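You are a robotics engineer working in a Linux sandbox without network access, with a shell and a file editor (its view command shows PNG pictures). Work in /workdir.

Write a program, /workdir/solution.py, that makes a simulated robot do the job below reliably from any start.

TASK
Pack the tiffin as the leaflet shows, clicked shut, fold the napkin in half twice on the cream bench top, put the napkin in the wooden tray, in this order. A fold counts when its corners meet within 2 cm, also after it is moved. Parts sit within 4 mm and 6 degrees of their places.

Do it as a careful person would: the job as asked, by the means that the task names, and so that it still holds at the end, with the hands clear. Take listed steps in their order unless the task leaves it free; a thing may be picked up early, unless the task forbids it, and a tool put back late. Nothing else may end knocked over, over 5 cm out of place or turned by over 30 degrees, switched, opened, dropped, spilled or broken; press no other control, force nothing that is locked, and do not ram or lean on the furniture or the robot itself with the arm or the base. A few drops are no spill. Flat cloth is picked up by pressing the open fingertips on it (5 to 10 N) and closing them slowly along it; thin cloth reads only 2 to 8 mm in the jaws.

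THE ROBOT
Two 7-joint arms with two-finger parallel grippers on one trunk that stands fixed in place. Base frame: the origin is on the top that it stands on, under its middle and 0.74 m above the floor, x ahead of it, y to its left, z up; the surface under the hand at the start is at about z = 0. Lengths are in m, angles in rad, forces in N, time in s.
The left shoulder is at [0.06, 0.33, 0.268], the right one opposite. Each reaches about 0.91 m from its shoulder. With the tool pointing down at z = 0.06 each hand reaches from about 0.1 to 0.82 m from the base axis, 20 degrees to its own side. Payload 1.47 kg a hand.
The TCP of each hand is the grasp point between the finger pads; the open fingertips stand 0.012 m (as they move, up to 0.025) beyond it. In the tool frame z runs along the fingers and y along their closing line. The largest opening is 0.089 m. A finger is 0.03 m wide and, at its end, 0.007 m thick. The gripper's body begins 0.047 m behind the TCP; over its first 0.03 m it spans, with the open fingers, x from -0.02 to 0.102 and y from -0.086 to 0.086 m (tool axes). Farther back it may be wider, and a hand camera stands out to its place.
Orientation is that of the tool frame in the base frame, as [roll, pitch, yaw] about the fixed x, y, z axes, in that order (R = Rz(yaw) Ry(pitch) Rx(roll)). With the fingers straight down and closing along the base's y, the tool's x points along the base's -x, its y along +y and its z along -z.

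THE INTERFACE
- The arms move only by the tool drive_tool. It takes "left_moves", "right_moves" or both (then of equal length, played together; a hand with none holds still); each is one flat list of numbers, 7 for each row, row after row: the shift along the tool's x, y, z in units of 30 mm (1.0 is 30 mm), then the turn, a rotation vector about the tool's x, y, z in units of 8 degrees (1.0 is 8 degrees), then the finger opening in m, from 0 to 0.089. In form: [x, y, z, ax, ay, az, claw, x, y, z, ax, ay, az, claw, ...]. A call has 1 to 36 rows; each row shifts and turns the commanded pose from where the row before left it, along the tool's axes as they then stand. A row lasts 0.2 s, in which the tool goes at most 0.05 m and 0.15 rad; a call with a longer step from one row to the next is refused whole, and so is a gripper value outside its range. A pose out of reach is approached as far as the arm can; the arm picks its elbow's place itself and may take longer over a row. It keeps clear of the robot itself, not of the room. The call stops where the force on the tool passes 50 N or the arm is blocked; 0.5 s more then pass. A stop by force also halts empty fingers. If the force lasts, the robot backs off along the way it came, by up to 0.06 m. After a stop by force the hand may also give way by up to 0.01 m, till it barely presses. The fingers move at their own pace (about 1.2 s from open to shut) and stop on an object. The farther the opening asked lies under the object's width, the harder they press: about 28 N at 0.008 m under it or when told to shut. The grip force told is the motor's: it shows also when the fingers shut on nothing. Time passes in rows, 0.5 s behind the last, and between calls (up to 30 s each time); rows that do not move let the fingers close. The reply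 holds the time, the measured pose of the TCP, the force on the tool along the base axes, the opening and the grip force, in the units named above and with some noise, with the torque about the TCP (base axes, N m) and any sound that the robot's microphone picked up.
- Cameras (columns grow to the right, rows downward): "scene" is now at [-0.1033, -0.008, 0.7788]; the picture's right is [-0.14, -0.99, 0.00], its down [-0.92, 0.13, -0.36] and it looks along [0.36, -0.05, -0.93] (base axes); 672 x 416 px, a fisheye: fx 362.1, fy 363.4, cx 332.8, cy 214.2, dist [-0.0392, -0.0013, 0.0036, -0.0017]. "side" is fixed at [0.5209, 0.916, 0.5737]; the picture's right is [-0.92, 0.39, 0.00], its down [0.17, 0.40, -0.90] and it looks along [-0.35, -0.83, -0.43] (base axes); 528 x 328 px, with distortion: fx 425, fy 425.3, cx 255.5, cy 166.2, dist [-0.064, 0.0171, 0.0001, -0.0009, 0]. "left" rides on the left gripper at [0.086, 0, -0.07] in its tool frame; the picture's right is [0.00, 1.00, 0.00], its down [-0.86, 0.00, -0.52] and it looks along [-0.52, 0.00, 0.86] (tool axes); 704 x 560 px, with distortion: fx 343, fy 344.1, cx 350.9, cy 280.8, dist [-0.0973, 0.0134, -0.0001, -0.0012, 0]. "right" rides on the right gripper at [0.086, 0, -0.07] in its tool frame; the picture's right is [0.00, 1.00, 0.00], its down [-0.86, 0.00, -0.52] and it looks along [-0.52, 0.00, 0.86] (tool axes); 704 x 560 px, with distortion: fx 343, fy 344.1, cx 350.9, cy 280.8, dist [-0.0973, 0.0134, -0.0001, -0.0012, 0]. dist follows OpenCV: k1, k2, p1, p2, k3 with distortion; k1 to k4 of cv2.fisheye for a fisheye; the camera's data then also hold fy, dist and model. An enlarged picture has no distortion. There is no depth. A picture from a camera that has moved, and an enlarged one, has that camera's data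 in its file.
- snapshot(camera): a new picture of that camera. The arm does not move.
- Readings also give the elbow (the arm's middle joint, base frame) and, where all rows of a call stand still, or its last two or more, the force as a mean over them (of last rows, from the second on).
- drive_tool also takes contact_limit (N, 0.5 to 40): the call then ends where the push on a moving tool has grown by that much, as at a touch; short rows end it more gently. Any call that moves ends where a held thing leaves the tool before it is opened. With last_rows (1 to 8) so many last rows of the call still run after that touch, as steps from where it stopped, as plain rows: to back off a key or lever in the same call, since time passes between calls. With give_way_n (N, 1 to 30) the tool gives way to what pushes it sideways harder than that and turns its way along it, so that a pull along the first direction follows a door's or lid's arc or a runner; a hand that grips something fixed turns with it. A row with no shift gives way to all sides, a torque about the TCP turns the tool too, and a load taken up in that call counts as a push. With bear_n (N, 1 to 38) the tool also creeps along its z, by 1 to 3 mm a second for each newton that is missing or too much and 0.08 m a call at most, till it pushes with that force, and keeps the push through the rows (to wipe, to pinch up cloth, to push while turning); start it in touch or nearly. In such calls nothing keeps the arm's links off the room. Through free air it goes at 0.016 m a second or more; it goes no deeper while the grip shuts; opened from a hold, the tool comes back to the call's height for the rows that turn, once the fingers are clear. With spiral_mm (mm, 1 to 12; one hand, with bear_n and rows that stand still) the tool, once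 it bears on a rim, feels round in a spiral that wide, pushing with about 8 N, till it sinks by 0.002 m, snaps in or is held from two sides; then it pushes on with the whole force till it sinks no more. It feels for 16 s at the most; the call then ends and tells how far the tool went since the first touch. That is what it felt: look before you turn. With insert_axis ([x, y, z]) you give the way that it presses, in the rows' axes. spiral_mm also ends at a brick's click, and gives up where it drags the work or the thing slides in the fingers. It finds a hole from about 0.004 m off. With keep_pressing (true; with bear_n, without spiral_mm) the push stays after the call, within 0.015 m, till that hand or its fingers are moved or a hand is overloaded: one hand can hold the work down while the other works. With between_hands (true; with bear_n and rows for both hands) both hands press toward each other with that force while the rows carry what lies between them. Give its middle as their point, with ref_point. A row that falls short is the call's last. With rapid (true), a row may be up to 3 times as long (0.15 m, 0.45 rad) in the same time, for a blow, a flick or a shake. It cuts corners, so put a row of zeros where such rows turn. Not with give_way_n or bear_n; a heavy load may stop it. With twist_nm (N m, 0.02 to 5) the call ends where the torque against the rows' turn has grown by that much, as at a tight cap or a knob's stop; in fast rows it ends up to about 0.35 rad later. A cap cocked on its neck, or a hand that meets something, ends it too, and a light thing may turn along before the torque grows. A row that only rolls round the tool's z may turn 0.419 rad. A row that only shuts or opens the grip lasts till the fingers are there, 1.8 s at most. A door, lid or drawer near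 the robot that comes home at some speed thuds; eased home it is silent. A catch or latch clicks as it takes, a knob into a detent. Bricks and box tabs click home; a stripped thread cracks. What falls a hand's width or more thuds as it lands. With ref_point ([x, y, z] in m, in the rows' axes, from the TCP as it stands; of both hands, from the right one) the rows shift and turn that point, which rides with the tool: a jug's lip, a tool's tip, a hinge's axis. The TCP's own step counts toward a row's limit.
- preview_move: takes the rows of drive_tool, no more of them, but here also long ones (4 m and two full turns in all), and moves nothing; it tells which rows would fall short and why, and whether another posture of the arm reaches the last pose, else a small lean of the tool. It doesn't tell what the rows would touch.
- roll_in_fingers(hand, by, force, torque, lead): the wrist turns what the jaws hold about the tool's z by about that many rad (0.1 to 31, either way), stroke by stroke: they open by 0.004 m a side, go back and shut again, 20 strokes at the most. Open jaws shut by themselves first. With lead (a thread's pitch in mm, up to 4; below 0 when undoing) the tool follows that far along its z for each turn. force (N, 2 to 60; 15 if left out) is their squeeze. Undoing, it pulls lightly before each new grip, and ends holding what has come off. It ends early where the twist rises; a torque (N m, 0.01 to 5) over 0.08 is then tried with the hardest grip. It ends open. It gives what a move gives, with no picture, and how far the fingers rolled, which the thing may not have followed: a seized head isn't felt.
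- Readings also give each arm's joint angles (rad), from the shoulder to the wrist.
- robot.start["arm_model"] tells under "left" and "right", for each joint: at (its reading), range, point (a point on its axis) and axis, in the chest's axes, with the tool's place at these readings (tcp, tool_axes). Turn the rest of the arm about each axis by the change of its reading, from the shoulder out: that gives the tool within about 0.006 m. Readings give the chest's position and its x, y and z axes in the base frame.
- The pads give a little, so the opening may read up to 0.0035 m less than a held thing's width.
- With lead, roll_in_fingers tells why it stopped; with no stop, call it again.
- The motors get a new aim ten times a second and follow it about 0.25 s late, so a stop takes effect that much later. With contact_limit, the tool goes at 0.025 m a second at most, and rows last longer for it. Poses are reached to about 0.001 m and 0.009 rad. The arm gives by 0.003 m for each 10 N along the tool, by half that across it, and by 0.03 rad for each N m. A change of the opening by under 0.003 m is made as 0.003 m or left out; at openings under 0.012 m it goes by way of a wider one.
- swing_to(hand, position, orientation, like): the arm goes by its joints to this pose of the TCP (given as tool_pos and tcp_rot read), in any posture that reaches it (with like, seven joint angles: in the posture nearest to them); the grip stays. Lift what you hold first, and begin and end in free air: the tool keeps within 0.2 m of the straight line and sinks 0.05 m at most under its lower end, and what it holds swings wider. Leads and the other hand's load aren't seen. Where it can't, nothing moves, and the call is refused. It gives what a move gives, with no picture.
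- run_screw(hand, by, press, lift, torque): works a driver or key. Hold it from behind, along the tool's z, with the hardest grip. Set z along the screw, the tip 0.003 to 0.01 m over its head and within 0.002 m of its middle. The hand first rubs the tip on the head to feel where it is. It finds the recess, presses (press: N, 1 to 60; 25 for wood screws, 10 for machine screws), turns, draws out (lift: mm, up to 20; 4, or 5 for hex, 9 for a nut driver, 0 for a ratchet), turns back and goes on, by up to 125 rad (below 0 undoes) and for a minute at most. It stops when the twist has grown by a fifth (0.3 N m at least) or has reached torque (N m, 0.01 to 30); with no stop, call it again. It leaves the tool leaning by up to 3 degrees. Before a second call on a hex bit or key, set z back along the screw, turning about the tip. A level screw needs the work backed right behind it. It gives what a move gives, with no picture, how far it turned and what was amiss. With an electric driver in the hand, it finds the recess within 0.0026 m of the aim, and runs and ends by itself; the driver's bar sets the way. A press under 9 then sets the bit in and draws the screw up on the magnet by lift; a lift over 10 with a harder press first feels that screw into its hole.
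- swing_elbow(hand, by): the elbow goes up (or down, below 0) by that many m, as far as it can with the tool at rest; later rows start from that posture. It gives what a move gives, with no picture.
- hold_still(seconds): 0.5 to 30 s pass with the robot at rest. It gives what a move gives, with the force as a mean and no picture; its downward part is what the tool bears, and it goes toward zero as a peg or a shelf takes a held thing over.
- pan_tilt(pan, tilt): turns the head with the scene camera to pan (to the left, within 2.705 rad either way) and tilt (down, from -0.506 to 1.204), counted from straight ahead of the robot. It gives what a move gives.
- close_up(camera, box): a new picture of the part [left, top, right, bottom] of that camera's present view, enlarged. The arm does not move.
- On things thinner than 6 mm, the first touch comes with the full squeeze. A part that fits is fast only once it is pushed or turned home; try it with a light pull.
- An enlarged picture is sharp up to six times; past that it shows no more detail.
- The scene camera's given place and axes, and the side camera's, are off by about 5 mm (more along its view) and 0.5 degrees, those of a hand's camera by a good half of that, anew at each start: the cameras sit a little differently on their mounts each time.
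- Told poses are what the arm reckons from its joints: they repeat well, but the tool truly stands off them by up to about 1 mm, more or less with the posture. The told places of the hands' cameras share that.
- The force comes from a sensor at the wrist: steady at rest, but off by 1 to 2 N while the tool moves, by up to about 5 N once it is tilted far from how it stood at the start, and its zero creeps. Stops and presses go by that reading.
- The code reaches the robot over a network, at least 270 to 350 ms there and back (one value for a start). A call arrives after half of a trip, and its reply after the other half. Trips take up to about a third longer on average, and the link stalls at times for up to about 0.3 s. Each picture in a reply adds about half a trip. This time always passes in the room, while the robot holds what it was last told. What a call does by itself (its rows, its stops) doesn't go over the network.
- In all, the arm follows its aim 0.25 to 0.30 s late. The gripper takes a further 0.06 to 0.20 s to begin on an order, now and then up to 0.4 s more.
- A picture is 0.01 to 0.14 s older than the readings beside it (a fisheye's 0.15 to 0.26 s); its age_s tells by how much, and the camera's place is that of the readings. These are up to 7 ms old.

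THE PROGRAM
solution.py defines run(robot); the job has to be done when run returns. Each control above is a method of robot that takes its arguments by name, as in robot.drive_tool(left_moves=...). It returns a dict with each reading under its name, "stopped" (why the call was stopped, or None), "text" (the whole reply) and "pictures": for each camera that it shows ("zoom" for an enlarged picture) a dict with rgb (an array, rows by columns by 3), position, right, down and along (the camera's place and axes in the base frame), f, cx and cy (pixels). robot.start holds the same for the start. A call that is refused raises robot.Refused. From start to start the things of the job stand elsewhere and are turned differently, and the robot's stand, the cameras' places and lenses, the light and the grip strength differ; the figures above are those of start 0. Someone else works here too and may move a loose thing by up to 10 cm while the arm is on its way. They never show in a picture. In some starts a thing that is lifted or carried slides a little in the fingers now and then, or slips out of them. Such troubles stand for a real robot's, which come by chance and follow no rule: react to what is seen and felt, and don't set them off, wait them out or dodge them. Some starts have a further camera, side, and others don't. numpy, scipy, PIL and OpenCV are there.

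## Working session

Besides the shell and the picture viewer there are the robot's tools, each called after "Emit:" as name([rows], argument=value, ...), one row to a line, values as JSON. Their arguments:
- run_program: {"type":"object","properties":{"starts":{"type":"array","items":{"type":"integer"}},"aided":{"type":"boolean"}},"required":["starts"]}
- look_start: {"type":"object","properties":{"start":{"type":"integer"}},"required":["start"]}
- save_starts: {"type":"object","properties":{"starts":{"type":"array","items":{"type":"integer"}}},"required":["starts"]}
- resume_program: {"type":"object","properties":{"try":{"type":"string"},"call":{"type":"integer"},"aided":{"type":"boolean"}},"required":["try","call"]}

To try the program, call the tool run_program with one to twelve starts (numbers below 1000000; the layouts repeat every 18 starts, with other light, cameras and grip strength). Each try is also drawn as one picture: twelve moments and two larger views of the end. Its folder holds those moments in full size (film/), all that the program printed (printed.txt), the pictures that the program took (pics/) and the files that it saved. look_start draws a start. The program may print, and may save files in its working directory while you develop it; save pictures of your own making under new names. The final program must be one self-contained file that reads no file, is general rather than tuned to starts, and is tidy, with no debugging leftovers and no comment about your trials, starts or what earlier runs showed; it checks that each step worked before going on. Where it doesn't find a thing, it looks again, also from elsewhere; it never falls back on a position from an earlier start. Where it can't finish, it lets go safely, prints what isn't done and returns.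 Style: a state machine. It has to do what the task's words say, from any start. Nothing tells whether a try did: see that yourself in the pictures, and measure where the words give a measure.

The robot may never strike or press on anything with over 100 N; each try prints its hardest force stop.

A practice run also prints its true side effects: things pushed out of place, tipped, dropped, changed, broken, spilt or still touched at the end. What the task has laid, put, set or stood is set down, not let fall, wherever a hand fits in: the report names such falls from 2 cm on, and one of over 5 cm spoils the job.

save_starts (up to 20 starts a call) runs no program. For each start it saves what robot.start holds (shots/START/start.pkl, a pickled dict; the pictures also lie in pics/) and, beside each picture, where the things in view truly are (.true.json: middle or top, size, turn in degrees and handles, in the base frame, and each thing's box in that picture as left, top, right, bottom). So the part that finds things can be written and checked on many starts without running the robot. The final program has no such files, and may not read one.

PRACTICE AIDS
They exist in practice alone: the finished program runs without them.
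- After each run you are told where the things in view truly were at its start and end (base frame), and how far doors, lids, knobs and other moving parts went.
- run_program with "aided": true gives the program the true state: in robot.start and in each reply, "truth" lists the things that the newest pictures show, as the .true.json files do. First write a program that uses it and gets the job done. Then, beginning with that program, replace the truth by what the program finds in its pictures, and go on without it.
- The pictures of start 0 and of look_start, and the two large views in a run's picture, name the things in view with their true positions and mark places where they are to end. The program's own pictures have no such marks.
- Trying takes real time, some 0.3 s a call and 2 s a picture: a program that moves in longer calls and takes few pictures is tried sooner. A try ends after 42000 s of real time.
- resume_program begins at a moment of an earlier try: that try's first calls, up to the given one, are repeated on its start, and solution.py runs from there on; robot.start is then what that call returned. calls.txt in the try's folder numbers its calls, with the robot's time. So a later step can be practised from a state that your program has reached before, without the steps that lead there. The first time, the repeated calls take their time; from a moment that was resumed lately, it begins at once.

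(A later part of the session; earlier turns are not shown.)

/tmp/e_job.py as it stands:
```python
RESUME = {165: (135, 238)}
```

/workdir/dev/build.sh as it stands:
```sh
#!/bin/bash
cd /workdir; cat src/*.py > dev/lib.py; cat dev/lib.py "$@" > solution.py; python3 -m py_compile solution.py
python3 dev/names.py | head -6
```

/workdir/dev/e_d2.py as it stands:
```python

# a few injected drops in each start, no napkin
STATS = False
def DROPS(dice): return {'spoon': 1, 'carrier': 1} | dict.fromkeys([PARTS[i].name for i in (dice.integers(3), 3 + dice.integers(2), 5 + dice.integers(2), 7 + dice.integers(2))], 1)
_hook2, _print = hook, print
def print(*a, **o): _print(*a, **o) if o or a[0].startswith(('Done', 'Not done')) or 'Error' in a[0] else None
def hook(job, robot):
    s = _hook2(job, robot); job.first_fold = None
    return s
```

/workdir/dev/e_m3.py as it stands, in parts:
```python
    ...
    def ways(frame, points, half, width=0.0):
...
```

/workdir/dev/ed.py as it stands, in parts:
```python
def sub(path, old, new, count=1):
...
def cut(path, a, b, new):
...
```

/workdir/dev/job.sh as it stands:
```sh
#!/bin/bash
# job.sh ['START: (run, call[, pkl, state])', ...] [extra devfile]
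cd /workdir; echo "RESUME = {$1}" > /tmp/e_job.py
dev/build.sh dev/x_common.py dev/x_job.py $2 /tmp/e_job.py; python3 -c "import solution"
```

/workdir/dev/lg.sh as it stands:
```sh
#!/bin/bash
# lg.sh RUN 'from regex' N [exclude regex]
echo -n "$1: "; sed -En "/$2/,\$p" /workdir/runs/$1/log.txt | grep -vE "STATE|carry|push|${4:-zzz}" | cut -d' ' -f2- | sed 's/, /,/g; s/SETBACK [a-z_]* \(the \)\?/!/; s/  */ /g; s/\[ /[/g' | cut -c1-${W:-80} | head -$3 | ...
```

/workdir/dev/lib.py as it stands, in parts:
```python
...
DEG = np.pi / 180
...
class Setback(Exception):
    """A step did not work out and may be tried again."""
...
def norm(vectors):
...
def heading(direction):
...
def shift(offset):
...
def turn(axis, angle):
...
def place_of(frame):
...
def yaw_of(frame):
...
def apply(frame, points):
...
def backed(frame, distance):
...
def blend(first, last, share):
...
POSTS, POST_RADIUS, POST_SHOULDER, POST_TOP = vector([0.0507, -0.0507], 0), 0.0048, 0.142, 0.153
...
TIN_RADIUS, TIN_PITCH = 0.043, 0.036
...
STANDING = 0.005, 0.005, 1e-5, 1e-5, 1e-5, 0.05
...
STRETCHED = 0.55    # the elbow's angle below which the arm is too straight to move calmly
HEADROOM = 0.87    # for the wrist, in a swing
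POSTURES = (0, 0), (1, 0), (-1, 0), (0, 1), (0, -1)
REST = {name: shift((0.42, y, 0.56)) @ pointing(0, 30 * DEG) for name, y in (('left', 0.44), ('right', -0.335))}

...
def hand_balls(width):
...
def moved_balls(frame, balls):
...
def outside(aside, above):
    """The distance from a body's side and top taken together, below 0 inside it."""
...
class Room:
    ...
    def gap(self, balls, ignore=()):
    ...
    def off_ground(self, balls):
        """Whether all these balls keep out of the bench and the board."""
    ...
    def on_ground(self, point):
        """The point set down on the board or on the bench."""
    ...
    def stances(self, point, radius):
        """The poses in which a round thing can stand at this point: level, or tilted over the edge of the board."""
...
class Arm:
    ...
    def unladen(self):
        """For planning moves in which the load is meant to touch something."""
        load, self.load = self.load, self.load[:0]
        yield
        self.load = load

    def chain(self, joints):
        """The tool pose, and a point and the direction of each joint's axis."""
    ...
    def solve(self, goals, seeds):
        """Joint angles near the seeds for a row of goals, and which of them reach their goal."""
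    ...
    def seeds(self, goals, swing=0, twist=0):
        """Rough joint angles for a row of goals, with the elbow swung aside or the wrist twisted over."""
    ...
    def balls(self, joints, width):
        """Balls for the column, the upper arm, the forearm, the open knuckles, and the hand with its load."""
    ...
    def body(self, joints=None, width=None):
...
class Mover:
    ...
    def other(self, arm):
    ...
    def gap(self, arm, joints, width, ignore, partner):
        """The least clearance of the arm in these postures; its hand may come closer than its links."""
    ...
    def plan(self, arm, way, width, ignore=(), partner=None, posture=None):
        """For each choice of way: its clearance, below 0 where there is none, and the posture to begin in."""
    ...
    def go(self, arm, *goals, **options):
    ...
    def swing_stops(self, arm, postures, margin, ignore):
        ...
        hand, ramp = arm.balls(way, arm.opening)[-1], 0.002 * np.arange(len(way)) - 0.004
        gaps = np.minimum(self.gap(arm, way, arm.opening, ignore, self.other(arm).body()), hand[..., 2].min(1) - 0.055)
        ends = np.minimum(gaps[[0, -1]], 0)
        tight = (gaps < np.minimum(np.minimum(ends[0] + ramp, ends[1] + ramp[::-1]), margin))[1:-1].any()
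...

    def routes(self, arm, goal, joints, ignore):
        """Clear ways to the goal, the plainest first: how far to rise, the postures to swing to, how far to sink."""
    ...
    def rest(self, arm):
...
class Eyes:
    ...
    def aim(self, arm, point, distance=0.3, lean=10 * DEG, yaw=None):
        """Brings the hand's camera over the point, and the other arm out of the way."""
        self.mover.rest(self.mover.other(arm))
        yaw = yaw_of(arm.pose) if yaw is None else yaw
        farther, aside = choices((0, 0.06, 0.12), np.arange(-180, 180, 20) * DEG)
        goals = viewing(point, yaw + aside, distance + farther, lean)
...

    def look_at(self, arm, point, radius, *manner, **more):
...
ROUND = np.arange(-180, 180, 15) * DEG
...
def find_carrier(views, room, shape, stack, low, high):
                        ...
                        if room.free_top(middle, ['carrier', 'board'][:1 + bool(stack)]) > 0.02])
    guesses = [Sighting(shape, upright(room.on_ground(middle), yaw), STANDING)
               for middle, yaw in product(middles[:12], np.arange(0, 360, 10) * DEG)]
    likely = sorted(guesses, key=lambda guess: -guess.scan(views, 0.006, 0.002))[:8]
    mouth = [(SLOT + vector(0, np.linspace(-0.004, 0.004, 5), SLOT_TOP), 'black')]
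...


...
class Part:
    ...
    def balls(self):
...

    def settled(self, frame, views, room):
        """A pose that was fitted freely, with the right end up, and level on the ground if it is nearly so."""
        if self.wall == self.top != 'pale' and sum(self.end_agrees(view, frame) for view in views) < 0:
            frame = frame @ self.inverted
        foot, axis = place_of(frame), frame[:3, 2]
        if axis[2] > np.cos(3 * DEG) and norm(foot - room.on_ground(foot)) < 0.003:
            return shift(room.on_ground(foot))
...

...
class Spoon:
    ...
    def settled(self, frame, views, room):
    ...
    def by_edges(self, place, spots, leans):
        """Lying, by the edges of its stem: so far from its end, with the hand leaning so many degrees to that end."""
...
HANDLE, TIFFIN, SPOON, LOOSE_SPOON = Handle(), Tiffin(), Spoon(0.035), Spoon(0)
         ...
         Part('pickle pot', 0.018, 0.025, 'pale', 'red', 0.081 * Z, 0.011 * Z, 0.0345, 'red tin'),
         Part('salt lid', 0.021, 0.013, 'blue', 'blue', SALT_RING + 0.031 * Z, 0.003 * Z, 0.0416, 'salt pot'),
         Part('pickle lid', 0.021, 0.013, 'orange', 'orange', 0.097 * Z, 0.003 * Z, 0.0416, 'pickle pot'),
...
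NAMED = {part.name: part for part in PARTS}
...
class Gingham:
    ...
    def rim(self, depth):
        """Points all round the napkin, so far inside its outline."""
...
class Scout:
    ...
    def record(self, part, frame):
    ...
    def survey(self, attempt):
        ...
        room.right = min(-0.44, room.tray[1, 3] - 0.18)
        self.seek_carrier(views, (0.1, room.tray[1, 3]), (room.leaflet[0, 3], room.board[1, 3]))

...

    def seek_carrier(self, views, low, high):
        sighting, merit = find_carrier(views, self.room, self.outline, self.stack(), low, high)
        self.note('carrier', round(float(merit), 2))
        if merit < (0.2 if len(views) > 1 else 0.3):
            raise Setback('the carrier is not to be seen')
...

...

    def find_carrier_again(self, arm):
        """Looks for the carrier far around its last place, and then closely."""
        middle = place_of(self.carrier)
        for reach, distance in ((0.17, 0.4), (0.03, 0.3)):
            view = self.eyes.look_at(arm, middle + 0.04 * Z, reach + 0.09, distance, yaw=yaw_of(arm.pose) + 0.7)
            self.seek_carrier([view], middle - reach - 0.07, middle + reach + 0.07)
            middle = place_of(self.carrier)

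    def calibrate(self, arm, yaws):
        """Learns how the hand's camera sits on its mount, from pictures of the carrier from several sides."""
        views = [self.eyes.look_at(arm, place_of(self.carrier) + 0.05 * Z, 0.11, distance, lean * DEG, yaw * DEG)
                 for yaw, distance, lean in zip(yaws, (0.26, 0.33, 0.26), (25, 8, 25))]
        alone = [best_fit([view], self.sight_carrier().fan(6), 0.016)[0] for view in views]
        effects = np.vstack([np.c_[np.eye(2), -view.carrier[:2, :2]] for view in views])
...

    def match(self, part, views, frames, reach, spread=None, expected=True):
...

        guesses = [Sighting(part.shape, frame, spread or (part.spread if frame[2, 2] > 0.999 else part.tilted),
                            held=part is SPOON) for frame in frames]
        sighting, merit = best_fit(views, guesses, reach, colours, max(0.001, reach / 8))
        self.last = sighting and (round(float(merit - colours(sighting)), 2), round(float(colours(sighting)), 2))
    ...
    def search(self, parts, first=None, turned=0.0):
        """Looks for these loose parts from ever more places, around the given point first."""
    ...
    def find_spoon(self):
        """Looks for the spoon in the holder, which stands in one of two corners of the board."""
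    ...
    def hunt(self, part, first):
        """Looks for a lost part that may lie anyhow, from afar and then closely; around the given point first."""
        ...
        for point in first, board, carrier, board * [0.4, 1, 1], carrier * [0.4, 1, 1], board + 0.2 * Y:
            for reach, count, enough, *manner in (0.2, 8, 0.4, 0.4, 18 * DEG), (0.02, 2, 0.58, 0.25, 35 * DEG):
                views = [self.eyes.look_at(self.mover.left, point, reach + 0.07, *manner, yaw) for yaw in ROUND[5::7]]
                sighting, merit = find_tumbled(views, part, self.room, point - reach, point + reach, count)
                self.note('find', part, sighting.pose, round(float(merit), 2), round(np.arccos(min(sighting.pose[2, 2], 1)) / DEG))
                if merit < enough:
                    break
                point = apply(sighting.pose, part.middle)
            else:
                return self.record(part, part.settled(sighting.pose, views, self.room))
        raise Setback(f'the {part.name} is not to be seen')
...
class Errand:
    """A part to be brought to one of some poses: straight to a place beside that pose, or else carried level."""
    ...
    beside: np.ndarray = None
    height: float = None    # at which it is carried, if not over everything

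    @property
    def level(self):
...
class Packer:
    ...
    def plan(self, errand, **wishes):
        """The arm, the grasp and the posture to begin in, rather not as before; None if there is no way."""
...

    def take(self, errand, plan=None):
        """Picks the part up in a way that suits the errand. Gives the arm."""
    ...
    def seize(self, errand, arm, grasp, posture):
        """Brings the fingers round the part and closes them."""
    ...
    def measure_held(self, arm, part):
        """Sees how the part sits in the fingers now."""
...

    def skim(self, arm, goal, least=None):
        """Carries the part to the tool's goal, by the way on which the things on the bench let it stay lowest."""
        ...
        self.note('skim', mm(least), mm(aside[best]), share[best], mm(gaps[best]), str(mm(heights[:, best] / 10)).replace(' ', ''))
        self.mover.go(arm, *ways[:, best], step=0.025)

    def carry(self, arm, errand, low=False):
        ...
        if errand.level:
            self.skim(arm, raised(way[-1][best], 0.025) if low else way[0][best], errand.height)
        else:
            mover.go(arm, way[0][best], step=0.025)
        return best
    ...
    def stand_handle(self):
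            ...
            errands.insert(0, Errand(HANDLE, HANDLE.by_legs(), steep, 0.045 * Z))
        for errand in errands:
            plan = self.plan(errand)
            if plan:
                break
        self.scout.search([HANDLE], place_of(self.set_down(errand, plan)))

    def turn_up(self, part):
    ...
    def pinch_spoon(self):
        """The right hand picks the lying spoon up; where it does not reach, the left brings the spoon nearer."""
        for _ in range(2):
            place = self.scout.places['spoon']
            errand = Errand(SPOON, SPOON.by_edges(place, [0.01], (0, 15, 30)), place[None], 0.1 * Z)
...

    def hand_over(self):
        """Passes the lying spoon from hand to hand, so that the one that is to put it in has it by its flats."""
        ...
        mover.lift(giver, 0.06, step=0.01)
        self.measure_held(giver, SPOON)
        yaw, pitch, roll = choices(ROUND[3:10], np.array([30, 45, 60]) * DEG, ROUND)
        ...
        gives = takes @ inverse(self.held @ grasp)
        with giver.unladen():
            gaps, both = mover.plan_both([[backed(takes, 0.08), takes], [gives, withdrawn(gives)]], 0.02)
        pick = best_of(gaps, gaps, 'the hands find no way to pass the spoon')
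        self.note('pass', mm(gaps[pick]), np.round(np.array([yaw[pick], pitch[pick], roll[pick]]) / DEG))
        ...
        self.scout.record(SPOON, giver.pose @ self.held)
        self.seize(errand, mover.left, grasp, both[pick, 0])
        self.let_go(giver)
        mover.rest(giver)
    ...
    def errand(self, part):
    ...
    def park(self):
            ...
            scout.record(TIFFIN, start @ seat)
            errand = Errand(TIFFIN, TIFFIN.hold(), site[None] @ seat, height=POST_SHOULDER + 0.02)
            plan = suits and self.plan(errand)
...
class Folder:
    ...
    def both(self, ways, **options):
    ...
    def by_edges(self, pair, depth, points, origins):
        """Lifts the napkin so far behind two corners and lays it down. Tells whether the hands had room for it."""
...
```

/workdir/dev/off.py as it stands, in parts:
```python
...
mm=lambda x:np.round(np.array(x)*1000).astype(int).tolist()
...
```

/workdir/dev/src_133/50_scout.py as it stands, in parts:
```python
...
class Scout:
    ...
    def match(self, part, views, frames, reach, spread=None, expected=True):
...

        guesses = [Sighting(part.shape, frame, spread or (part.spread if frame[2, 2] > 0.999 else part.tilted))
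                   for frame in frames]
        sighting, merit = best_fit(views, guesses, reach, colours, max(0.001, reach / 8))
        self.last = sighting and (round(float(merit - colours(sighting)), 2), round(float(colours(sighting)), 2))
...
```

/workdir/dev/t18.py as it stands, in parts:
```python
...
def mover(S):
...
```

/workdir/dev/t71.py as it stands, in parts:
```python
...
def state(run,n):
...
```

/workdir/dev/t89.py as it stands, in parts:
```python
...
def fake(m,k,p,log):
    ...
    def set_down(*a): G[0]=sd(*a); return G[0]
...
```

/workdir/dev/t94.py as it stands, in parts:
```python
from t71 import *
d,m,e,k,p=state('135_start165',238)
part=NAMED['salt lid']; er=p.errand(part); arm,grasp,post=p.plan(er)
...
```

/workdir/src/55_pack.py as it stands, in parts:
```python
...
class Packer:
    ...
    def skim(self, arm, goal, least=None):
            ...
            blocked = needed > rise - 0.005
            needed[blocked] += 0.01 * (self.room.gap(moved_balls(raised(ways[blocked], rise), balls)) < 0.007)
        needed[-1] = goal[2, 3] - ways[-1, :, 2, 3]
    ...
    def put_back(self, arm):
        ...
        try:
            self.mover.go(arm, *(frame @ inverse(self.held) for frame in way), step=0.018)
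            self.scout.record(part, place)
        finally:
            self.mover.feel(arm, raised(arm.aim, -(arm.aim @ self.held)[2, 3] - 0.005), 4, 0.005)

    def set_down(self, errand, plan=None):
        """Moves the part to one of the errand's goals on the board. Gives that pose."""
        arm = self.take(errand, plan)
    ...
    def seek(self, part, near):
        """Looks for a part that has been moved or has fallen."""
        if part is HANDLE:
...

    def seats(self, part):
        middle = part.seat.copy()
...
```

```bash
cd /workdir; grep -B14 'PACKED pickle pot' runs/135_start165/log.txt | grep plan; cat > dev/t95.py <<'E'
from t71 import *
d,m,e,k,p=state('135_start165',238)
arm=m.left; arm.pose=arm.aim=d['aims'][0][0]; arm.opening=arm.width=d['aims'][0][1]
m.right.joints=m.resting[m.right]
print(mm(place_of(arm.aim)),yaw_of(arm.aim)/DEG,arm.opening)
part=NAMED['salt lid']; er=p.errand(part); arm,grasp,post=p.plan(er); goal=backed(k.places[part.name]@grasp,0.08)
top=apply(k.carrier,0.117*Z)
for sw in (0,1,-1):
  arm.joints=arm.solve(arm.aim[None],arm.seeds(arm.aim[None],sw))[0][0]; print(np.round(arm.joints,2),np.round(post,2))
  rise,stops,drop=next(m.routes(arm,goal,post,())); print(rise,len(stops),drop)
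  J=np.linspace(arm.joints,post,11); out=[]
  for j in J:
    b=arm.balls(j,arm.width)[-1]; g=outside(norm((b[:,:3]-top)[:,:2])-TIN_RADIUS,b[:,2]-top[2])-b[:,3]
    out.append((mm(place_of(arm.chain(j)[0])),mm(g.min())))
  print(str(out).replace(' ',''))
E
dev/job.sh; python3 dev/t95.py
```

```text
486 plan left 150 [-0.9 -0.4  0.   2.7  0.   0.8  1.7]
[351, 262, 182] 151.3181536940504 0.038799999999999994
[ 0.22 -0.56  0.    2.69  0.02  1.    2.85] [-0.66 -0.75  0.63  2.91  0.35  1.05  2.22]
0.0 1 0.05
[([351,262,182],40),([346,271,178],36),([340,280,173],32),([334,290,168],26),([327,301,162],20),([321,311,155],13),([313,322,148],15),([305,334,140],22),([296,345,132],34),([286,357,123],48),([275,369,114],61)]
[-0.33 -0.64  0.51  2.68  0.36  1.06  2.56] [-0.66 -0.75  0.63  2.91  0.35  1.05  2.22]
0.0 1 0.0
[([351,262,182],40),([346,273,175],33),([340,285,168],26),([334,296,161],19),([327,307,154],12),([319,318,147],8),([312,329,140],15),([303,339,133],25),([294,349,127],38),([285,359,121],49),([275,369,114],61)]
[ 0.43 -0.57 -0.2   2.69 -0.11  1.01  2.95] [-0.66 -0.75  0.63  2.91  0.35  1.05  2.22]
0.0 1 0.05
[([351,262,182],40),([345,270,180],39),([340,279,177],36),([334,288,173],31),([328,298,167],26),([321,309,161],19),([314,320,153],17),([306,331,144],23),([297,344,135],33),([287,356,125],48),([275,369,114],61)]
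```

```bash
cd /workdir; for s in 166 176; do W=70 dev/lg.sh 135_start$s 'DROP [a-z]* lid' 12; done; for s in 163 167; do W=100 dev/lg.sh 135_start$s 'DROP spoon' 8; done; echo; cat runs/1[23]*/log.txt | grep -B1 -E "confirm (salt pot|pickle pot|red tin) None.* None$" | grep confirm | cut -d' ' -f2- | tr '\n' '|'; python3 dev/pics.py 6 190 135_start166 'DROP [a-z]* lid' 0 6 135_start176 'DROP [a-z]* lid' 0 6
```

```text
135_start166: DROP salt lid row 5/24 from 38 to [326,143,13] foot -2 tilt 21 hand [3|!it slipped out of the fingers|find salt lid [1,1,-2] 0.88 21|find salt lid [1,2,0] 0.42 20|find salt lid [2,0,-3] 0.86 21|find salt lid [1,2,0] 0.42 20|find salt lid [0,2,-1] 0.52 21|find salt lid [1,2,0] 0.41 20|find salt lid [2,2,-1] 0.82 22|find salt lid [1,2,0] 0.42 20|find salt lid [-1,5,-1] 0.74 28|find salt lid [1,2,0] 0.4 20|
135_start176: DROP pickle lid row 11/24 from 98 to [349,307,7] foot 0 tilt 0 hand [3|!it slipped out of the fingers|find pickle lid [0,1,0] 0.78 5|find pickle lid [0,1,-1] 0.49 4|find pickle lid [-1,0,-2] 0.91 3|find pickle lid [2,2,2] 0.36 40|find pickle lid [0,1,1] 0.37 4|find pickle lid [-1,-1,-1] 0.81 7|find pickle lid [2,2,1] 0.34 36|find pickle lid [-1,0,-1] 0.8 39|find pickle lid [2,2,2] 0.37 36|find pickle lid [-92,591,38] 0.28 93|
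135_start163: DROP spoon row 0/5 from 61 to [184,320,7] foot -1 tilt 93 hand [261,349,124]|!it slipped out of the fingers|find spoon [-2,-3,9] 0.77 98|find spoon [-2,-1,9] 0.83 97|!hands find no way to move the spoon|!hands find no way to move the tiffin|carrier 0.84|carrier 0.49|
135_start167: DROP spoon row 3/5 from 56 to [339,457,14] foot 9 tilt 90 hand [300,520,122]|!it slipped out of the fingers|find spoon [4,1,0] 0.65 95|find spoon [2,0,1] 0.79 92|!hands find no way to move the spoon|!hands find no way to move the tiffin|carrier 0.77|carrier 0.73|

confirm salt pot None (0.17, 0.0) None|confirm salt pot None (0.42, 0.97) None|confirm salt pot None (0.01, 0.5) None|confirm salt pot None (0.1, 0.0) None|confirm salt pot None (0.06, 0.5) None|confirm salt pot None (0.11, 0.0) None|confirm pickle pot None (0.19, 0.0) None|confirm salt pot None (0.02, 0.5) None|
```

View /workdir/v/a.png

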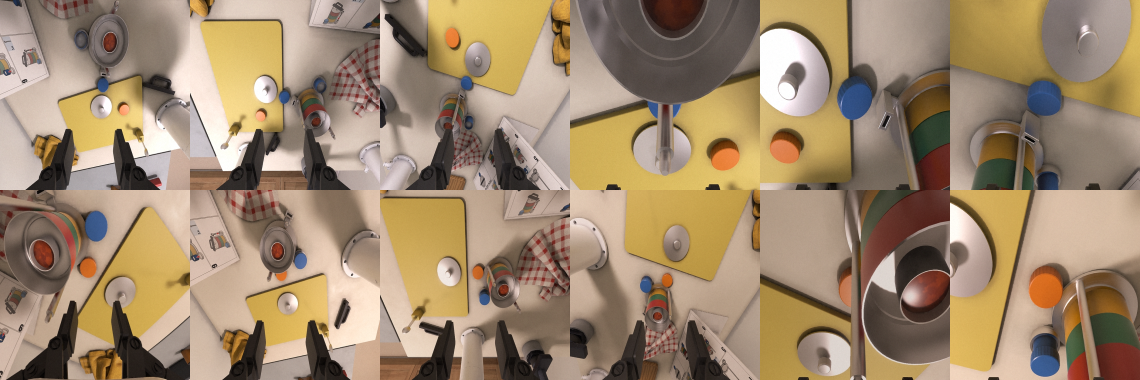

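```bash
cd /workdir; cat > /tmp/e1.py <<'E'
from ed import *
J='src/70_job.py'
sub(M,"""        gaps = np.minimum(self.gap(arm, way, arm.opening, ignore, self.other(arm).body()), hand[..., 2].min(1) - 0.055)
""","""        sunk = hand - SAG * np.sin(np.linspace(0, np.pi, len(way)))[:, None, None] * [0, 0, 1, 0]
        gaps = np.min([self.gap(arm, way, arm.opening, ignore, self.other(arm).body()), self.room.gap(sunk, ignore),
                       hand[..., 2].min(1) - 0.055], axis=0)
""")
sub(M,"HEADROOM = 0.87    # for the wrist, in a swing\n","HEADROOM = 0.87    # for the wrist, in a swing\nSAG = 0.04    # how far the hand may pass under its reckoned way in the middle of a swing\n")
sub(M,"""        yield
        self.load = load
""","""        try:
            yield
        finally:
            self.load = load
""")
sub(M,'"""For planning moves in which the load is meant to touch something."""','"""For moves in which the load is meant to touch something."""')
sub(P,"balls)) < 0.007)","balls)) < 0.009)")
# spoon
sub(S,"""        guesses = [Sighting(part.shape, frame, spread or (part.spread if frame[2, 2] > 0.999 else part.tilted),
                            held=part is SPOON) for frame in frames]
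""","""        guesses = [Sighting(part.shape, frame, spread or (part.spread if frame[2, 2] > 0.999 else part.tilted))
                   for frame in frames]
""")
sub(S,"""            for reach, count, enough, *manner in (0.2, 8, 0.4, 0.4, 18 * DEG), (0.02, 2, 0.58, 0.25, 35 * DEG):
                views = [self.eyes.look_at(self.mover.left, point, reach + 0.07, *manner, yaw) for yaw in ROUND[5::7]]
""","""            yaws, size = ROUND[5::7], max(0.07, norm(part.middle))
            for reach, count, enough, *manner in (0.2, 8, 0.4, 0.4, 18 * DEG), (0.02, 2, 0.58, 0.25, 35 * DEG):
                views = [self.eyes.look_at(self.mover.left, point, reach + size, *manner, yaw) for yaw in yaws]
""")
sub(S,"""                point = apply(sighting.pose, part.middle)
""","""                point = apply(sighting.pose, part.middle)
                yaws = heading(point - carrier) + np.array([-80, 0, 80]) * DEG
""")
cut(P,'''        """Looks for a part that has been moved or has fallen."""''',"    def seats(self",'''        """Looks for a part that has fallen or has been moved: first lying anyhow, then as it stood at the start."""
        with suppress(Setback):
            if isinstance(part, Part) or part.name == self.origin[0].name == 'spoon':
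                return self.scout.hunt(LOOSE_SPOON if part is SPOON else part, near)
        return self.scout.find_spoon() if part is SPOON else self.scout.search([part], near)

''')
sub(P,"""        try:
            self.mover.go(arm, *(frame""","""        try:
            self.mover.rest(self.mover.other(arm))
            self.mover.go(arm, *(frame""")
E
PYTHONPATH=dev python3 /tmp/e1.py; cat dev/ed.py; sed -n '/def seek/,/def errand/p' src/55_pack.py; cat dev/t89.py; sed -n '/^class Sighting/,/^def fit/p' src/20_see.py
```

```text
def sub(path, old, new, count=1):
    s = open(path).read(); assert old in s, (path, old); open(path, 'w').write(s.replace(old, new, count))
def cut(path, a, b, new):
    s = open(path).read(); i = s.index(a); j = s.index(b, i) if b else len(s); open(path, 'w').write(s[:i] + new + s[j:])
B, V, H, M, EY, F, T, G, S, P, N = ('/workdir/src/' + n + '.py' for n in '10_base 20_see 25_shapes 30_move 35_eyes 40_find 42_things 45_gingham 50_scout 55_pack 60_napkin'.split())
    def seek(self, part, near):
        """Looks for a part that has fallen or has been moved: first lying anyhow, then as it stood at the start."""
        with suppress(Setback):
            if isinstance(part, Part) or part.name == self.origin[0].name == 'spoon':
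                return self.scout.hunt(LOOSE_SPOON if part is SPOON else part, near)
        return self.scout.find_spoon() if part is SPOON else self.scout.search([part], near)

    def seats(self, part):
        middle = part.seat.copy()
        if part.base in self.scout.seated:
            middle[:2] = self.scout.seated[part.base][:2, 3]
        return upright(middle, part.symmetry)

    def errand(self, part):
# dry runs of the recovery with a fake robot that follows its orders
from t71 import *
import time
from multiprocessing import Pool
def fake(m,k,p,log):
    def rows(rows,**o):
        for arm,some in rows.items():
            for g,w in some:
                j,ok=arm.solve(g[None],arm.joints[None])
                if not ok[0]: raise FellShort('fake '+'/'.join(f.name for f in __import__('traceback').extract_stack()[-6:-3])+str(np.round(j[0],1)))
                arm.joints=j[0]; arm.pose=arm.aim=g; arm.opening=w; arm.width=max(w,W[0]) if w<W[0] else w
        return False
    def swing(arm,goal,joints,splits=2): arm.joints=joints; arm.pose=arm.aim=goal; return True
    W=[0]; seize=p.seize
    def sz(er,*a): W[0]=er.hold.width; log.append(a[0].name[0]); return seize(er,*a)
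    m.rows,m.swing,p.seize=rows,swing,sz; k.confirm=lambda arm,part:k.places[part.name]; p.measure_held=lambda *a:None
    sd=p.set_down; G=[0]
    def set_down(*a): G[0]=sd(*a); return G[0]
    p.set_down=set_down; k.hunt=lambda part,q: k.record(part, shift(m.room.on_ground(q)) if G[0][2,2]>0.7 else upright(q,heading(G[0][:3,2]))@turn(Y,np.pi/2))
    p.note=k.note=m.note=lambda *a: log.append(str(a[1:]).replace(' ','').replace('array','')) if a[0]=='pass' else None
    for arm in m.arms: arm.joints=m.resting[arm]; arm.pose=arm.aim=REST[arm.name]
def states(run):
    for l in open(f'runs/{run}/log.txt'):
        if ' STATE pack' in l or ' STATE park' in l: yield l.split()[2],int(l.split()[-1])
def spoon(run):
    S=list(states(run)); out=[]; rng=np.random.default_rng(int(run.split('start')[1]))
    vac=place_of(state(run,[n for s,n in S if s=='park'][0])[3].carrier)
    for i in range(4):
        d,m,e,k,p=state(run,S[-1][1]); log=[]; fake(m,k,p,log); p.vacated=vac
        if 'spoon' not in k.places: return 'no spoon'
        h=k.places['spoon']; m.room.tubes['holder']=[tube(apply(h,0.032*Z),0.015)]; k.forget(SPOON)
        while True:
            c=place_of(h)+rng.uniform(0,0.8)*(apply(k.carrier,SLOT)-place_of(h))+rng.normal(size=3)*0.04; ly=SPOON.lying[i%2]
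            f=upright(m.room.on_ground(c),rng.uniform(-3,3))@shift(-0.055*ly[:2,2])@ly
            if m.room.gaps(apply(f,SPOON.balls[:,:3])).min()>0.008: break
        k.record(SPOON,f); t=time.time()
        try: arm=p.hand_over(); p.carry(arm,p.errand(SPOON)); log.append('ok')
        except Setback as s: log.append(f'!{s} {mm(apply(f,0.05*Z))} d{mm(norm((apply(f,0.05*Z)-place_of(k.carrier))[:2]))}')
        out.append(' '.join(log))
    return run[9:]+': '+' | '.join(out)
def rounds(run):
    out=[]; rng=np.random.default_rng(int(run.split('start')[1]))
    for s,n in states(run):
        d,m,e,k,p=state(run,n); part=NAMED[d['waiting'][0]]; log=[]; fake(m,k,p,log)
        if part not in PARTS[:7] or part.name not in k.places: continue
        h=k.places[part.name]; k.forget(part)
        for _ in range(999):
            c=place_of(h)+rng.uniform(0,0.7)*(place_of(k.carrier)-place_of(h))+rng.normal(size=3)*0.02
            if m.room.free_top(c,['board'])>part.radius+0.003: break
        f=upright(m.room.on_ground(c),rng.uniform(-3,3))@(part.inverted if part.is_lid else shift(part.radius*Z)@turn(Y,np.pi/2)@shift(-part.middle))
        k.record(part,f)
        try: p.fetch(part)
        except Setback as s: log.append(f'!{s} {mm(place_of(f))}')
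        out.append(''.join(log))
    return run[9:]+': '+' | '.join(out)
if __name__=='__main__': print('\n'.join(Pool(2).map(globals()[sys.argv[1]],[r[5:] for r in sorted(glob.glob('runs/130_*')) if 'park' in open(r+'/log.txt').read()])))
class Sighting:
    """A shape at a pose; spread tells how far each of its shifts and turns may be off."""
    shape: object
    pose: np.ndarray
    spread: tuple = (0.005, 0.005, 0.0005, 0.002, 0.002, 0.05)
    held: bool = False

    def outline(self, view):
        """Points in the base frame, the picture's directions across the lines there, and weights."""
        own = self.shape(apply(inverse(self.pose), view.eye))
        points, along = apply(self.pose, own[:, :3]), own[:, 3:6] @ self.pose[:3, :3].T
        keep = view.sees(points, self.held) & (own[:, 6] > 0)
        points, along = points[keep], along[keep]
        across = unit(view.project(points + 1e-4 * along) - view.project(points))[:, ::-1] * [1, -1]
        return points, across, own[keep, 6], own[:, 6].sum()

    def scores(self, views, shifts, slack=0.0):
        """How well the outline lies on edges of the pictures, up to 1, for each shift."""
        total, count = np.zeros(len(shifts)), 1e-9
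        for view in views:
            points, across, weights, whole = self.outline(view)
            if len(points):
                edges = view.edges(slack * view.scale(points.mean(0)))
                twice = np.c_[across[:, 0] ** 2 - across[:, 1] ** 2, 2 * across[:, 0] * across[:, 1]]
                total += (sample(edges, view.project(points + shifts[:, None])) * twice).sum(2) @ weights
                count += weights.sum()
        return total / max(count, 0.5 * whole)

    def fan(self, degrees):
        """Sightings like this one, turned by up to so much either way."""
        return [replace(self, pose=self.pose @ turn(Z, yaw * DEG)) for yaw in range(-degrees, degrees + 1, 2)]

    def score(self, views):
        return self.scores(views, np.zeros((1, 3)))[0]

    def scan(self, views, reach, step=0.0012):
        """Shifts the sighting level, to where its outline fits best."""
        shifts = level_grid((-reach, -reach), (reach + 1e-6, reach + 1e-6), 0, step).reshape(-1, 3)
        scores = self.scores(views, shifts, step / 2)
        self.pose = shift(shifts[scores.argmax()]) @ self.pose
        return scores.max()


def edges_near(view, pixels, across, reach):
    """For each pixel, how far across its line the likeliest edge lies, and how distinct that is."""
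    step = max(0.5, reach / 10)
    offsets = np.arange(-reach - 2 * step, reach + 2.01 * step, step)
    profile = np.mean([sample(view.tones, (pixels + aside * across[:, ::-1] * [1, -1])[:, None]
                              + offsets[:, None] * across[:, None]) for aside in (-2, 0, 2)], axis=0)
    slope = norm(profile[:, 2:] - profile[:, :-2]) / (2 * step)
    before, at, after = slope[:, :-2], slope[:, 1:-1], slope[:, 2:]
    merit = np.minimum(at, 6 * view.grain) * np.exp(-(offsets[2:-2] / reach) ** 2) * (at >= before) * (at > after)
    best = np.arange(len(pixels)), merit.argmax(1)
    fine = 0.5 * (before[best] - after[best]) / (before[best] - 2 * at[best] + after[best] - 1e-9)
    return (offsets[2:-2][best[1]] + step * np.clip(fine, -1, 1),
            np.clip(at[best] / view.grain - 0.4, 0, 1) * (merit[best] > 0))


def fit(views, sightings, reach=0.003, mount=None):
```

```bash
cd /workdir; cat > dev/t96.py <<'E'
from t89 import *
for run in ('135_start163','135_start167'):
    n=[int(l.split()[-1]) for l in open(f'runs/{run}/log.txt') if 'STATE make_room' in l][-1]
    d,m,e,k,p=state(run,n); log=[]; fake(m,k,p,log); place=k.places['spoon']; vac=d['vacated']
    print(run,'end',mm(place_of(place)),'bowl',mm(apply(place,BOWL)),np.round(place[2,:3],2),'carrier',mm(place_of(k.carrier)),round(yaw_of(k.carrier)/DEG),mm(vac))
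    ly=SPOON.lying[int(place[2,0]<0)]
    for name,pl in (('fit',place),('level',upright(m.room.on_ground(place_of(place)),heading(place[:3,2])-heading(ly[:3,2]))@ly)):
      for leans in (0,),(15,30),(45,),(-15,-30),(-45,):
        hold=SPOON.by_edges(pl,(0.01,0.035,0.06,0.075),leans); picks=pl@hold.grasps; op=moved_balls(picks,hand_balls(0.019))
        g=m.plan(m.left,[backed(picks,0.08),picks],0.017,['spoon'])[0]
        print(name,leans,(m.room.gap(op,['spoon'])>0).sum(),m.room.off_ground(op).sum(),(g>0).sum(),end=' | ')
      print()
E
dev/job.sh; python3 dev/t96.py; grep -n "BOWL" src/10_base.py src/25_shapes.py; cat dev/t93.py | head -30
```

```text
135_start163 end [226, 349, 17] bowl [150, 297, 7] [ 0.98 -0.19 -0.11] carrier [415, 309, 6] 178 [292, 39, 0]
fit (0,) 6 8 0 | fit (15, 30) 8 16 2 | fit (45,) 2 8 1 | fit (-15, -30) 12 16 0 | fit (-45,) 3 4 0 | 
level (0,) 6 8 0 | level (15, 30) 8 16 3 | level (45,) 1 4 0 | level (-15, -30) 12 16 0 | level (-45,) 3 8 0 | 
135_start167 end [311, 501, 12] bowl [363, 424, 8] [ 1.    0.04 -0.04] carrier [414, 499, 6] 176 [322, 253, 0]
fit (0,) 0 8 0 | fit (15, 30) 4 16 4 | fit (45,) 2 7 2 | fit (-15, -30) 0 16 0 | fit (-45,) 1 4 1 | 
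level (0,) 0 8 0 | level (15, 30) 6 16 6 | level (45,) 2 4 2 | level (-15, -30) 0 16 0 | level (-45,) 1 4 1 | 
src/25_shapes.py:14:BOWL, BOWL_SIZE, HOLDER = 0.093 * Z, np.array([0.0104, 0.0135, 0.0135]), vector(-0.1475, 0.095, 0.013)
from drops import *
from pics import *
from multiprocessing import Pool
def laststate(run): return state(run,max(int(p.split('_')[-1][:-4]) for p in glob.glob(f'runs/{run}/st_*.pkl')))
def one(s):
    run=f'135_start{s}'; d,m,e,k,p=laststate(run); k.forget(SPOON)
    c=np.array(eval(re.search(r'DROP spoon.* to (\[.*?\])',open(f'runs/{run}/log.txt').read())[1]))/1000
    views=[full_view(q,d) for q in after(run,'find spoon',0,5,[i for i,l in enumerate([l for l in open(f'runs/{run}/log.txt') if 'find spoon' in l]) if '(' not in l][0])]
    g,me=find_tumbled(views[:3],LOOSE_SPOON,m.room,c-0.05,c+0.05,2); out=f"{s} {me:.2f} {mm(apply(g.pose,(0.005,0,0.053))-c)} {g.pose[2,:]}"; ims=[]
    for v in views:
        if v in views[3:]:
            h,me=best_fit([v],[Sighting(LOOSE_SPOON.shape,g.pose,SPOON.tilted)],0.008,step=0.001); out+=f" |{me:.2f} {mm(place_of(inverse(g.pose)@h.pose))}"
        im,M=crop(v,apply(g.pose,0.055*Z),0.062,260)
        for q in v.project(g.outline(v)[0]): cv2.circle(im,tuple(int(round(x)) for x in M@[*q,1]),0,(255,0,0),-1)
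        ims.append(im[...,::-1])
    return out,ims
if __name__=='__main__':
    R=Pool(2).map(one,[164,172,174,163,169,179]); print('\n'.join(r[0] for r in R)); show(sum((r[1][:4] for r in R[:2]),[]),4,260)
```

```bash
cd /workdir; cat > /tmp/e2.py <<'E'
from ed import *
sub(T,"""    def settled(self, frame, views, room):
        return frame
""",'''    def settled(self, frame, views, room):
        """A lying pose that was fitted freely, not rolled, and with the dome up unless it has room under the rim."""
        bowl, axis = apply(frame, BOWL), frame[:3, 2]
        up = frame[2, 0] > 0 or bowl[2] < room.on_ground(bowl)[2] + 0.006
        return upright(place_of(frame), heading(axis)) @ turn(Y, np.arccos(axis[2])) @ turn(Z, np.pi * up)
''')
cut(P,"        for _ in range(2):\n            place = self.scout.places['spoon']","    def hand_over",'''        spoon, right = LOOSE_SPOON, self.mover.right
        for _ in range(4):
            place = self.scout.places['spoon']
            errand = Errand(spoon, spoon.by_edges(place, [0.01], (0, 15, 30)), place[None], 0.1 * Z)
            plan = self.plan(errand, favour=-1)
            if plan and plan[0] is right:
                return self.take(errand, plan)
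            lying = spoon.lying[int(place[2, 0] < 0)]
            away = heading(self.vacated - right.shoulder) - heading(lying[:3, 2])
            hold = spoon.by_edges(place, (0.01, 0.035, 0.06), (0, 15, 30, 45, -15, -30))
            errands = [Errand(spoon, hold, upright(self.vacated, away + yaws) @ shift(-0.06 * lying[:2, 2]) @ lying)
                       for yaws in (ROUND[8:17], ROUND)]
            self.scout.record(spoon, self.set_down(*self.first_possible(errands)))
        raise Setback('the right hand does not reach the spoon')

''')
sub(P,"""        for errand in errands:
            plan = self.plan(errand)
            if plan:
                break
        self.scout.search([HANDLE], place_of(self.set_down(errand, plan)))
""","""        self.scout.search([HANDLE], place_of(self.set_down(*self.first_possible(errands))))
""")
sub(P,"    def take(self, errand",'''    def first_possible(self, errands):
        """The first of these errands for which there is a plan, with that plan; else the last, with None."""
        for errand in errands:
            plan = self.plan(errand)
            if plan:
                break
        return errand, plan

    def take(self, errand''')
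sub(P,"self.measure_held(giver, SPOON)","self.measure_held(giver, LOOSE_SPOON)")
sub(P,"""        self.seize(errand, mover.left, grasp, both[pick, 0])
""","""        with giver.unladen():
            self.seize(replace(errand, part=LOOSE_SPOON), mover.left, grasp, both[pick, 0])
""")
sub(P,"""    height: float = None    # at which it is carried, if not over everything
""","""    height: float = None    # at which it is carried, if not over everything
    step: float = 0.025     # how far it is carried in each row
""")
sub(P,"def skim(self, arm, goal, least=None):","def skim(self, arm, goal, least, step):")
sub(P,"self.mover.go(arm, *ways[:, best], step=0.025)","self.mover.go(arm, *ways[:, best], step=step)")
sub(P,"way[0][best], errand.height)","way[0][best], errand.height, errand.step)")
sub(P,"mover.go(arm, way[0][best], step=0.025)","mover.go(arm, way[0][best], step=errand.step)")
sub(P,"height=POST_SHOULDER + 0.02)","height=POST_SHOULDER + 0.017, step=0.008)")
sub(F,"""    guesses = [Sighting(shape, upright(room.on_ground(middle), yaw), STANDING)
               for middle, yaw in product(middles[:12], np.arange(0, 360, 10) * DEG)]
""","""    stances = [shift((middle - apply(frame, stack * Z))[:2]) @ frame
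               for middle in middles[:12] for frame in room.stances(middle, 0.058 * bool(stack))]
    guesses = [Sighting(shape, frame @ turn(Z, yaw * DEG), STANDING) for frame in stances for yaw in range(0, 360, 10)]
""")
cut(S,"    def find_carrier_again","    def calibrate",'''    def find_carrier_again(self, arm):
        """Looks for the carrier from afar and then closely: around its last place, or else all along the bench."""
        stations = [blend(self.room.board, self.room.tray, share) for share in (0.35, 0.1, 0.6)]
        for middle in map(place_of, [self.carrier, *stations]):
            with suppress(Setback):
                for reach, distance, enough in (0.17, 0.4, 0.3), (0.03, 0.3, 0.35):
                    view = self.eyes.look_at(arm, middle + 0.04 * Z, reach + 0.09, distance, yaw=yaw_of(arm.pose) + 0.7)
                    self.seek_carrier([view], middle - reach - 0.07, middle + reach + 0.07, enough)
                    middle = place_of(self.carrier)
                return
        raise Setback('the carrier is not to be seen')

''')
sub(S,"def seek_carrier(self, views, low, high):","def seek_carrier(self, views, low, high, enough=0.3):")
sub(S,"if merit < (0.2 if len(views) > 1 else 0.3):","if merit < enough:")
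sub(S,"(room.leaflet[0, 3], room.board[1, 3]))","(room.leaflet[0, 3], room.board[1, 3]), 0.2)")
E
PYTHONPATH=dev python3 /tmp/e2.py; dev/job.sh; sed -i "s/    p.set_down=set_down; k.hunt/    p.origin=(SPOON,None); p.set_down=set_down; k.hunt/" dev/t89.py; time python3 dev/t89.py spoon | sed 's/the //g; s/hands find no way to/noway/g; s/, /,/g'; nproc
```

```text
101: r (21,([-135.,60.,75.])) l ok | l r (21,([-45.,45.,-60.])) l ok | l r (21,([-135.,60.,75.])) l ok | l r (21,([-45.,45.,-60.])) l ok
103: l r (21,([-90.,60.,60.])) l ok | l r (21,([-105.,60.,-150.])) l ok | l r (21,([-90.,60.,60.])) l ok | l r (21,([-45.,45.,-75.])) l ok
90: l r (21,([-135.,60.,75.])) l ok | l r (21,([-45.,45.,-60.])) l ok | r (21,([-60.,45.,120.])) l ok | l r (21,([-45.,45.,-60.])) l ok
91: l r (21,([-45.,45.,-60.])) l ok | l r (21,([-135.,60.,75.])) l ok | l r (21,([-45.,45.,-60.])) l ok | l r (21,([-60.,45.,120.])) l ok
92: l r (21,([-105.,60.,-150.])) l ok | l r (21,([-90.,60.,60.])) l ok | l r (21,([-45.,45.,-75.])) l ok | l r (21,([-90.,60.,60.])) l ok
93: l r (21,([-45.,45.,-75.])) l ok | l r (21,([-90.,60.,60.])) l ok | l r (21,([-105.,60.,-150.])) l ok | l r (21,([-90.,60.,60.])) l ok
94: r (21,([-60.,45.,120.])) l ok | l r (21,([-45.,45.,-60.])) l ok | l !fake sz/seize/feel[ 0.1 -0.3 -0.1  3.1 -0.1  0.4 -3. ] [283,328,10] d138 | l r (21,([-45.,45.,-60.])) l ok
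97: l r (21,([-90.,60.,60.])) l ok | l r (21,([-105.,60.,-150.])) l ok | l r (21,([-90.,60.,60.])) l ok | l r (21,([-45.,45.,-75.])) l ok
99: l r (21,([-45.,45.,-75.])) l ok | l r (21,([-90.,60.,60.])) l ok | l r (21,([-105.,60.,-150.])) l ok | r (38,([-90.,60.,75.])) l ok
2
real	0m51.643s
user	1m35.404s
sys	0m0.627s
```

```bash
cd /workdir; dev/job.sh "" "dev/e_d.py dev/e_d2.py"
```

```text
(no output)
```

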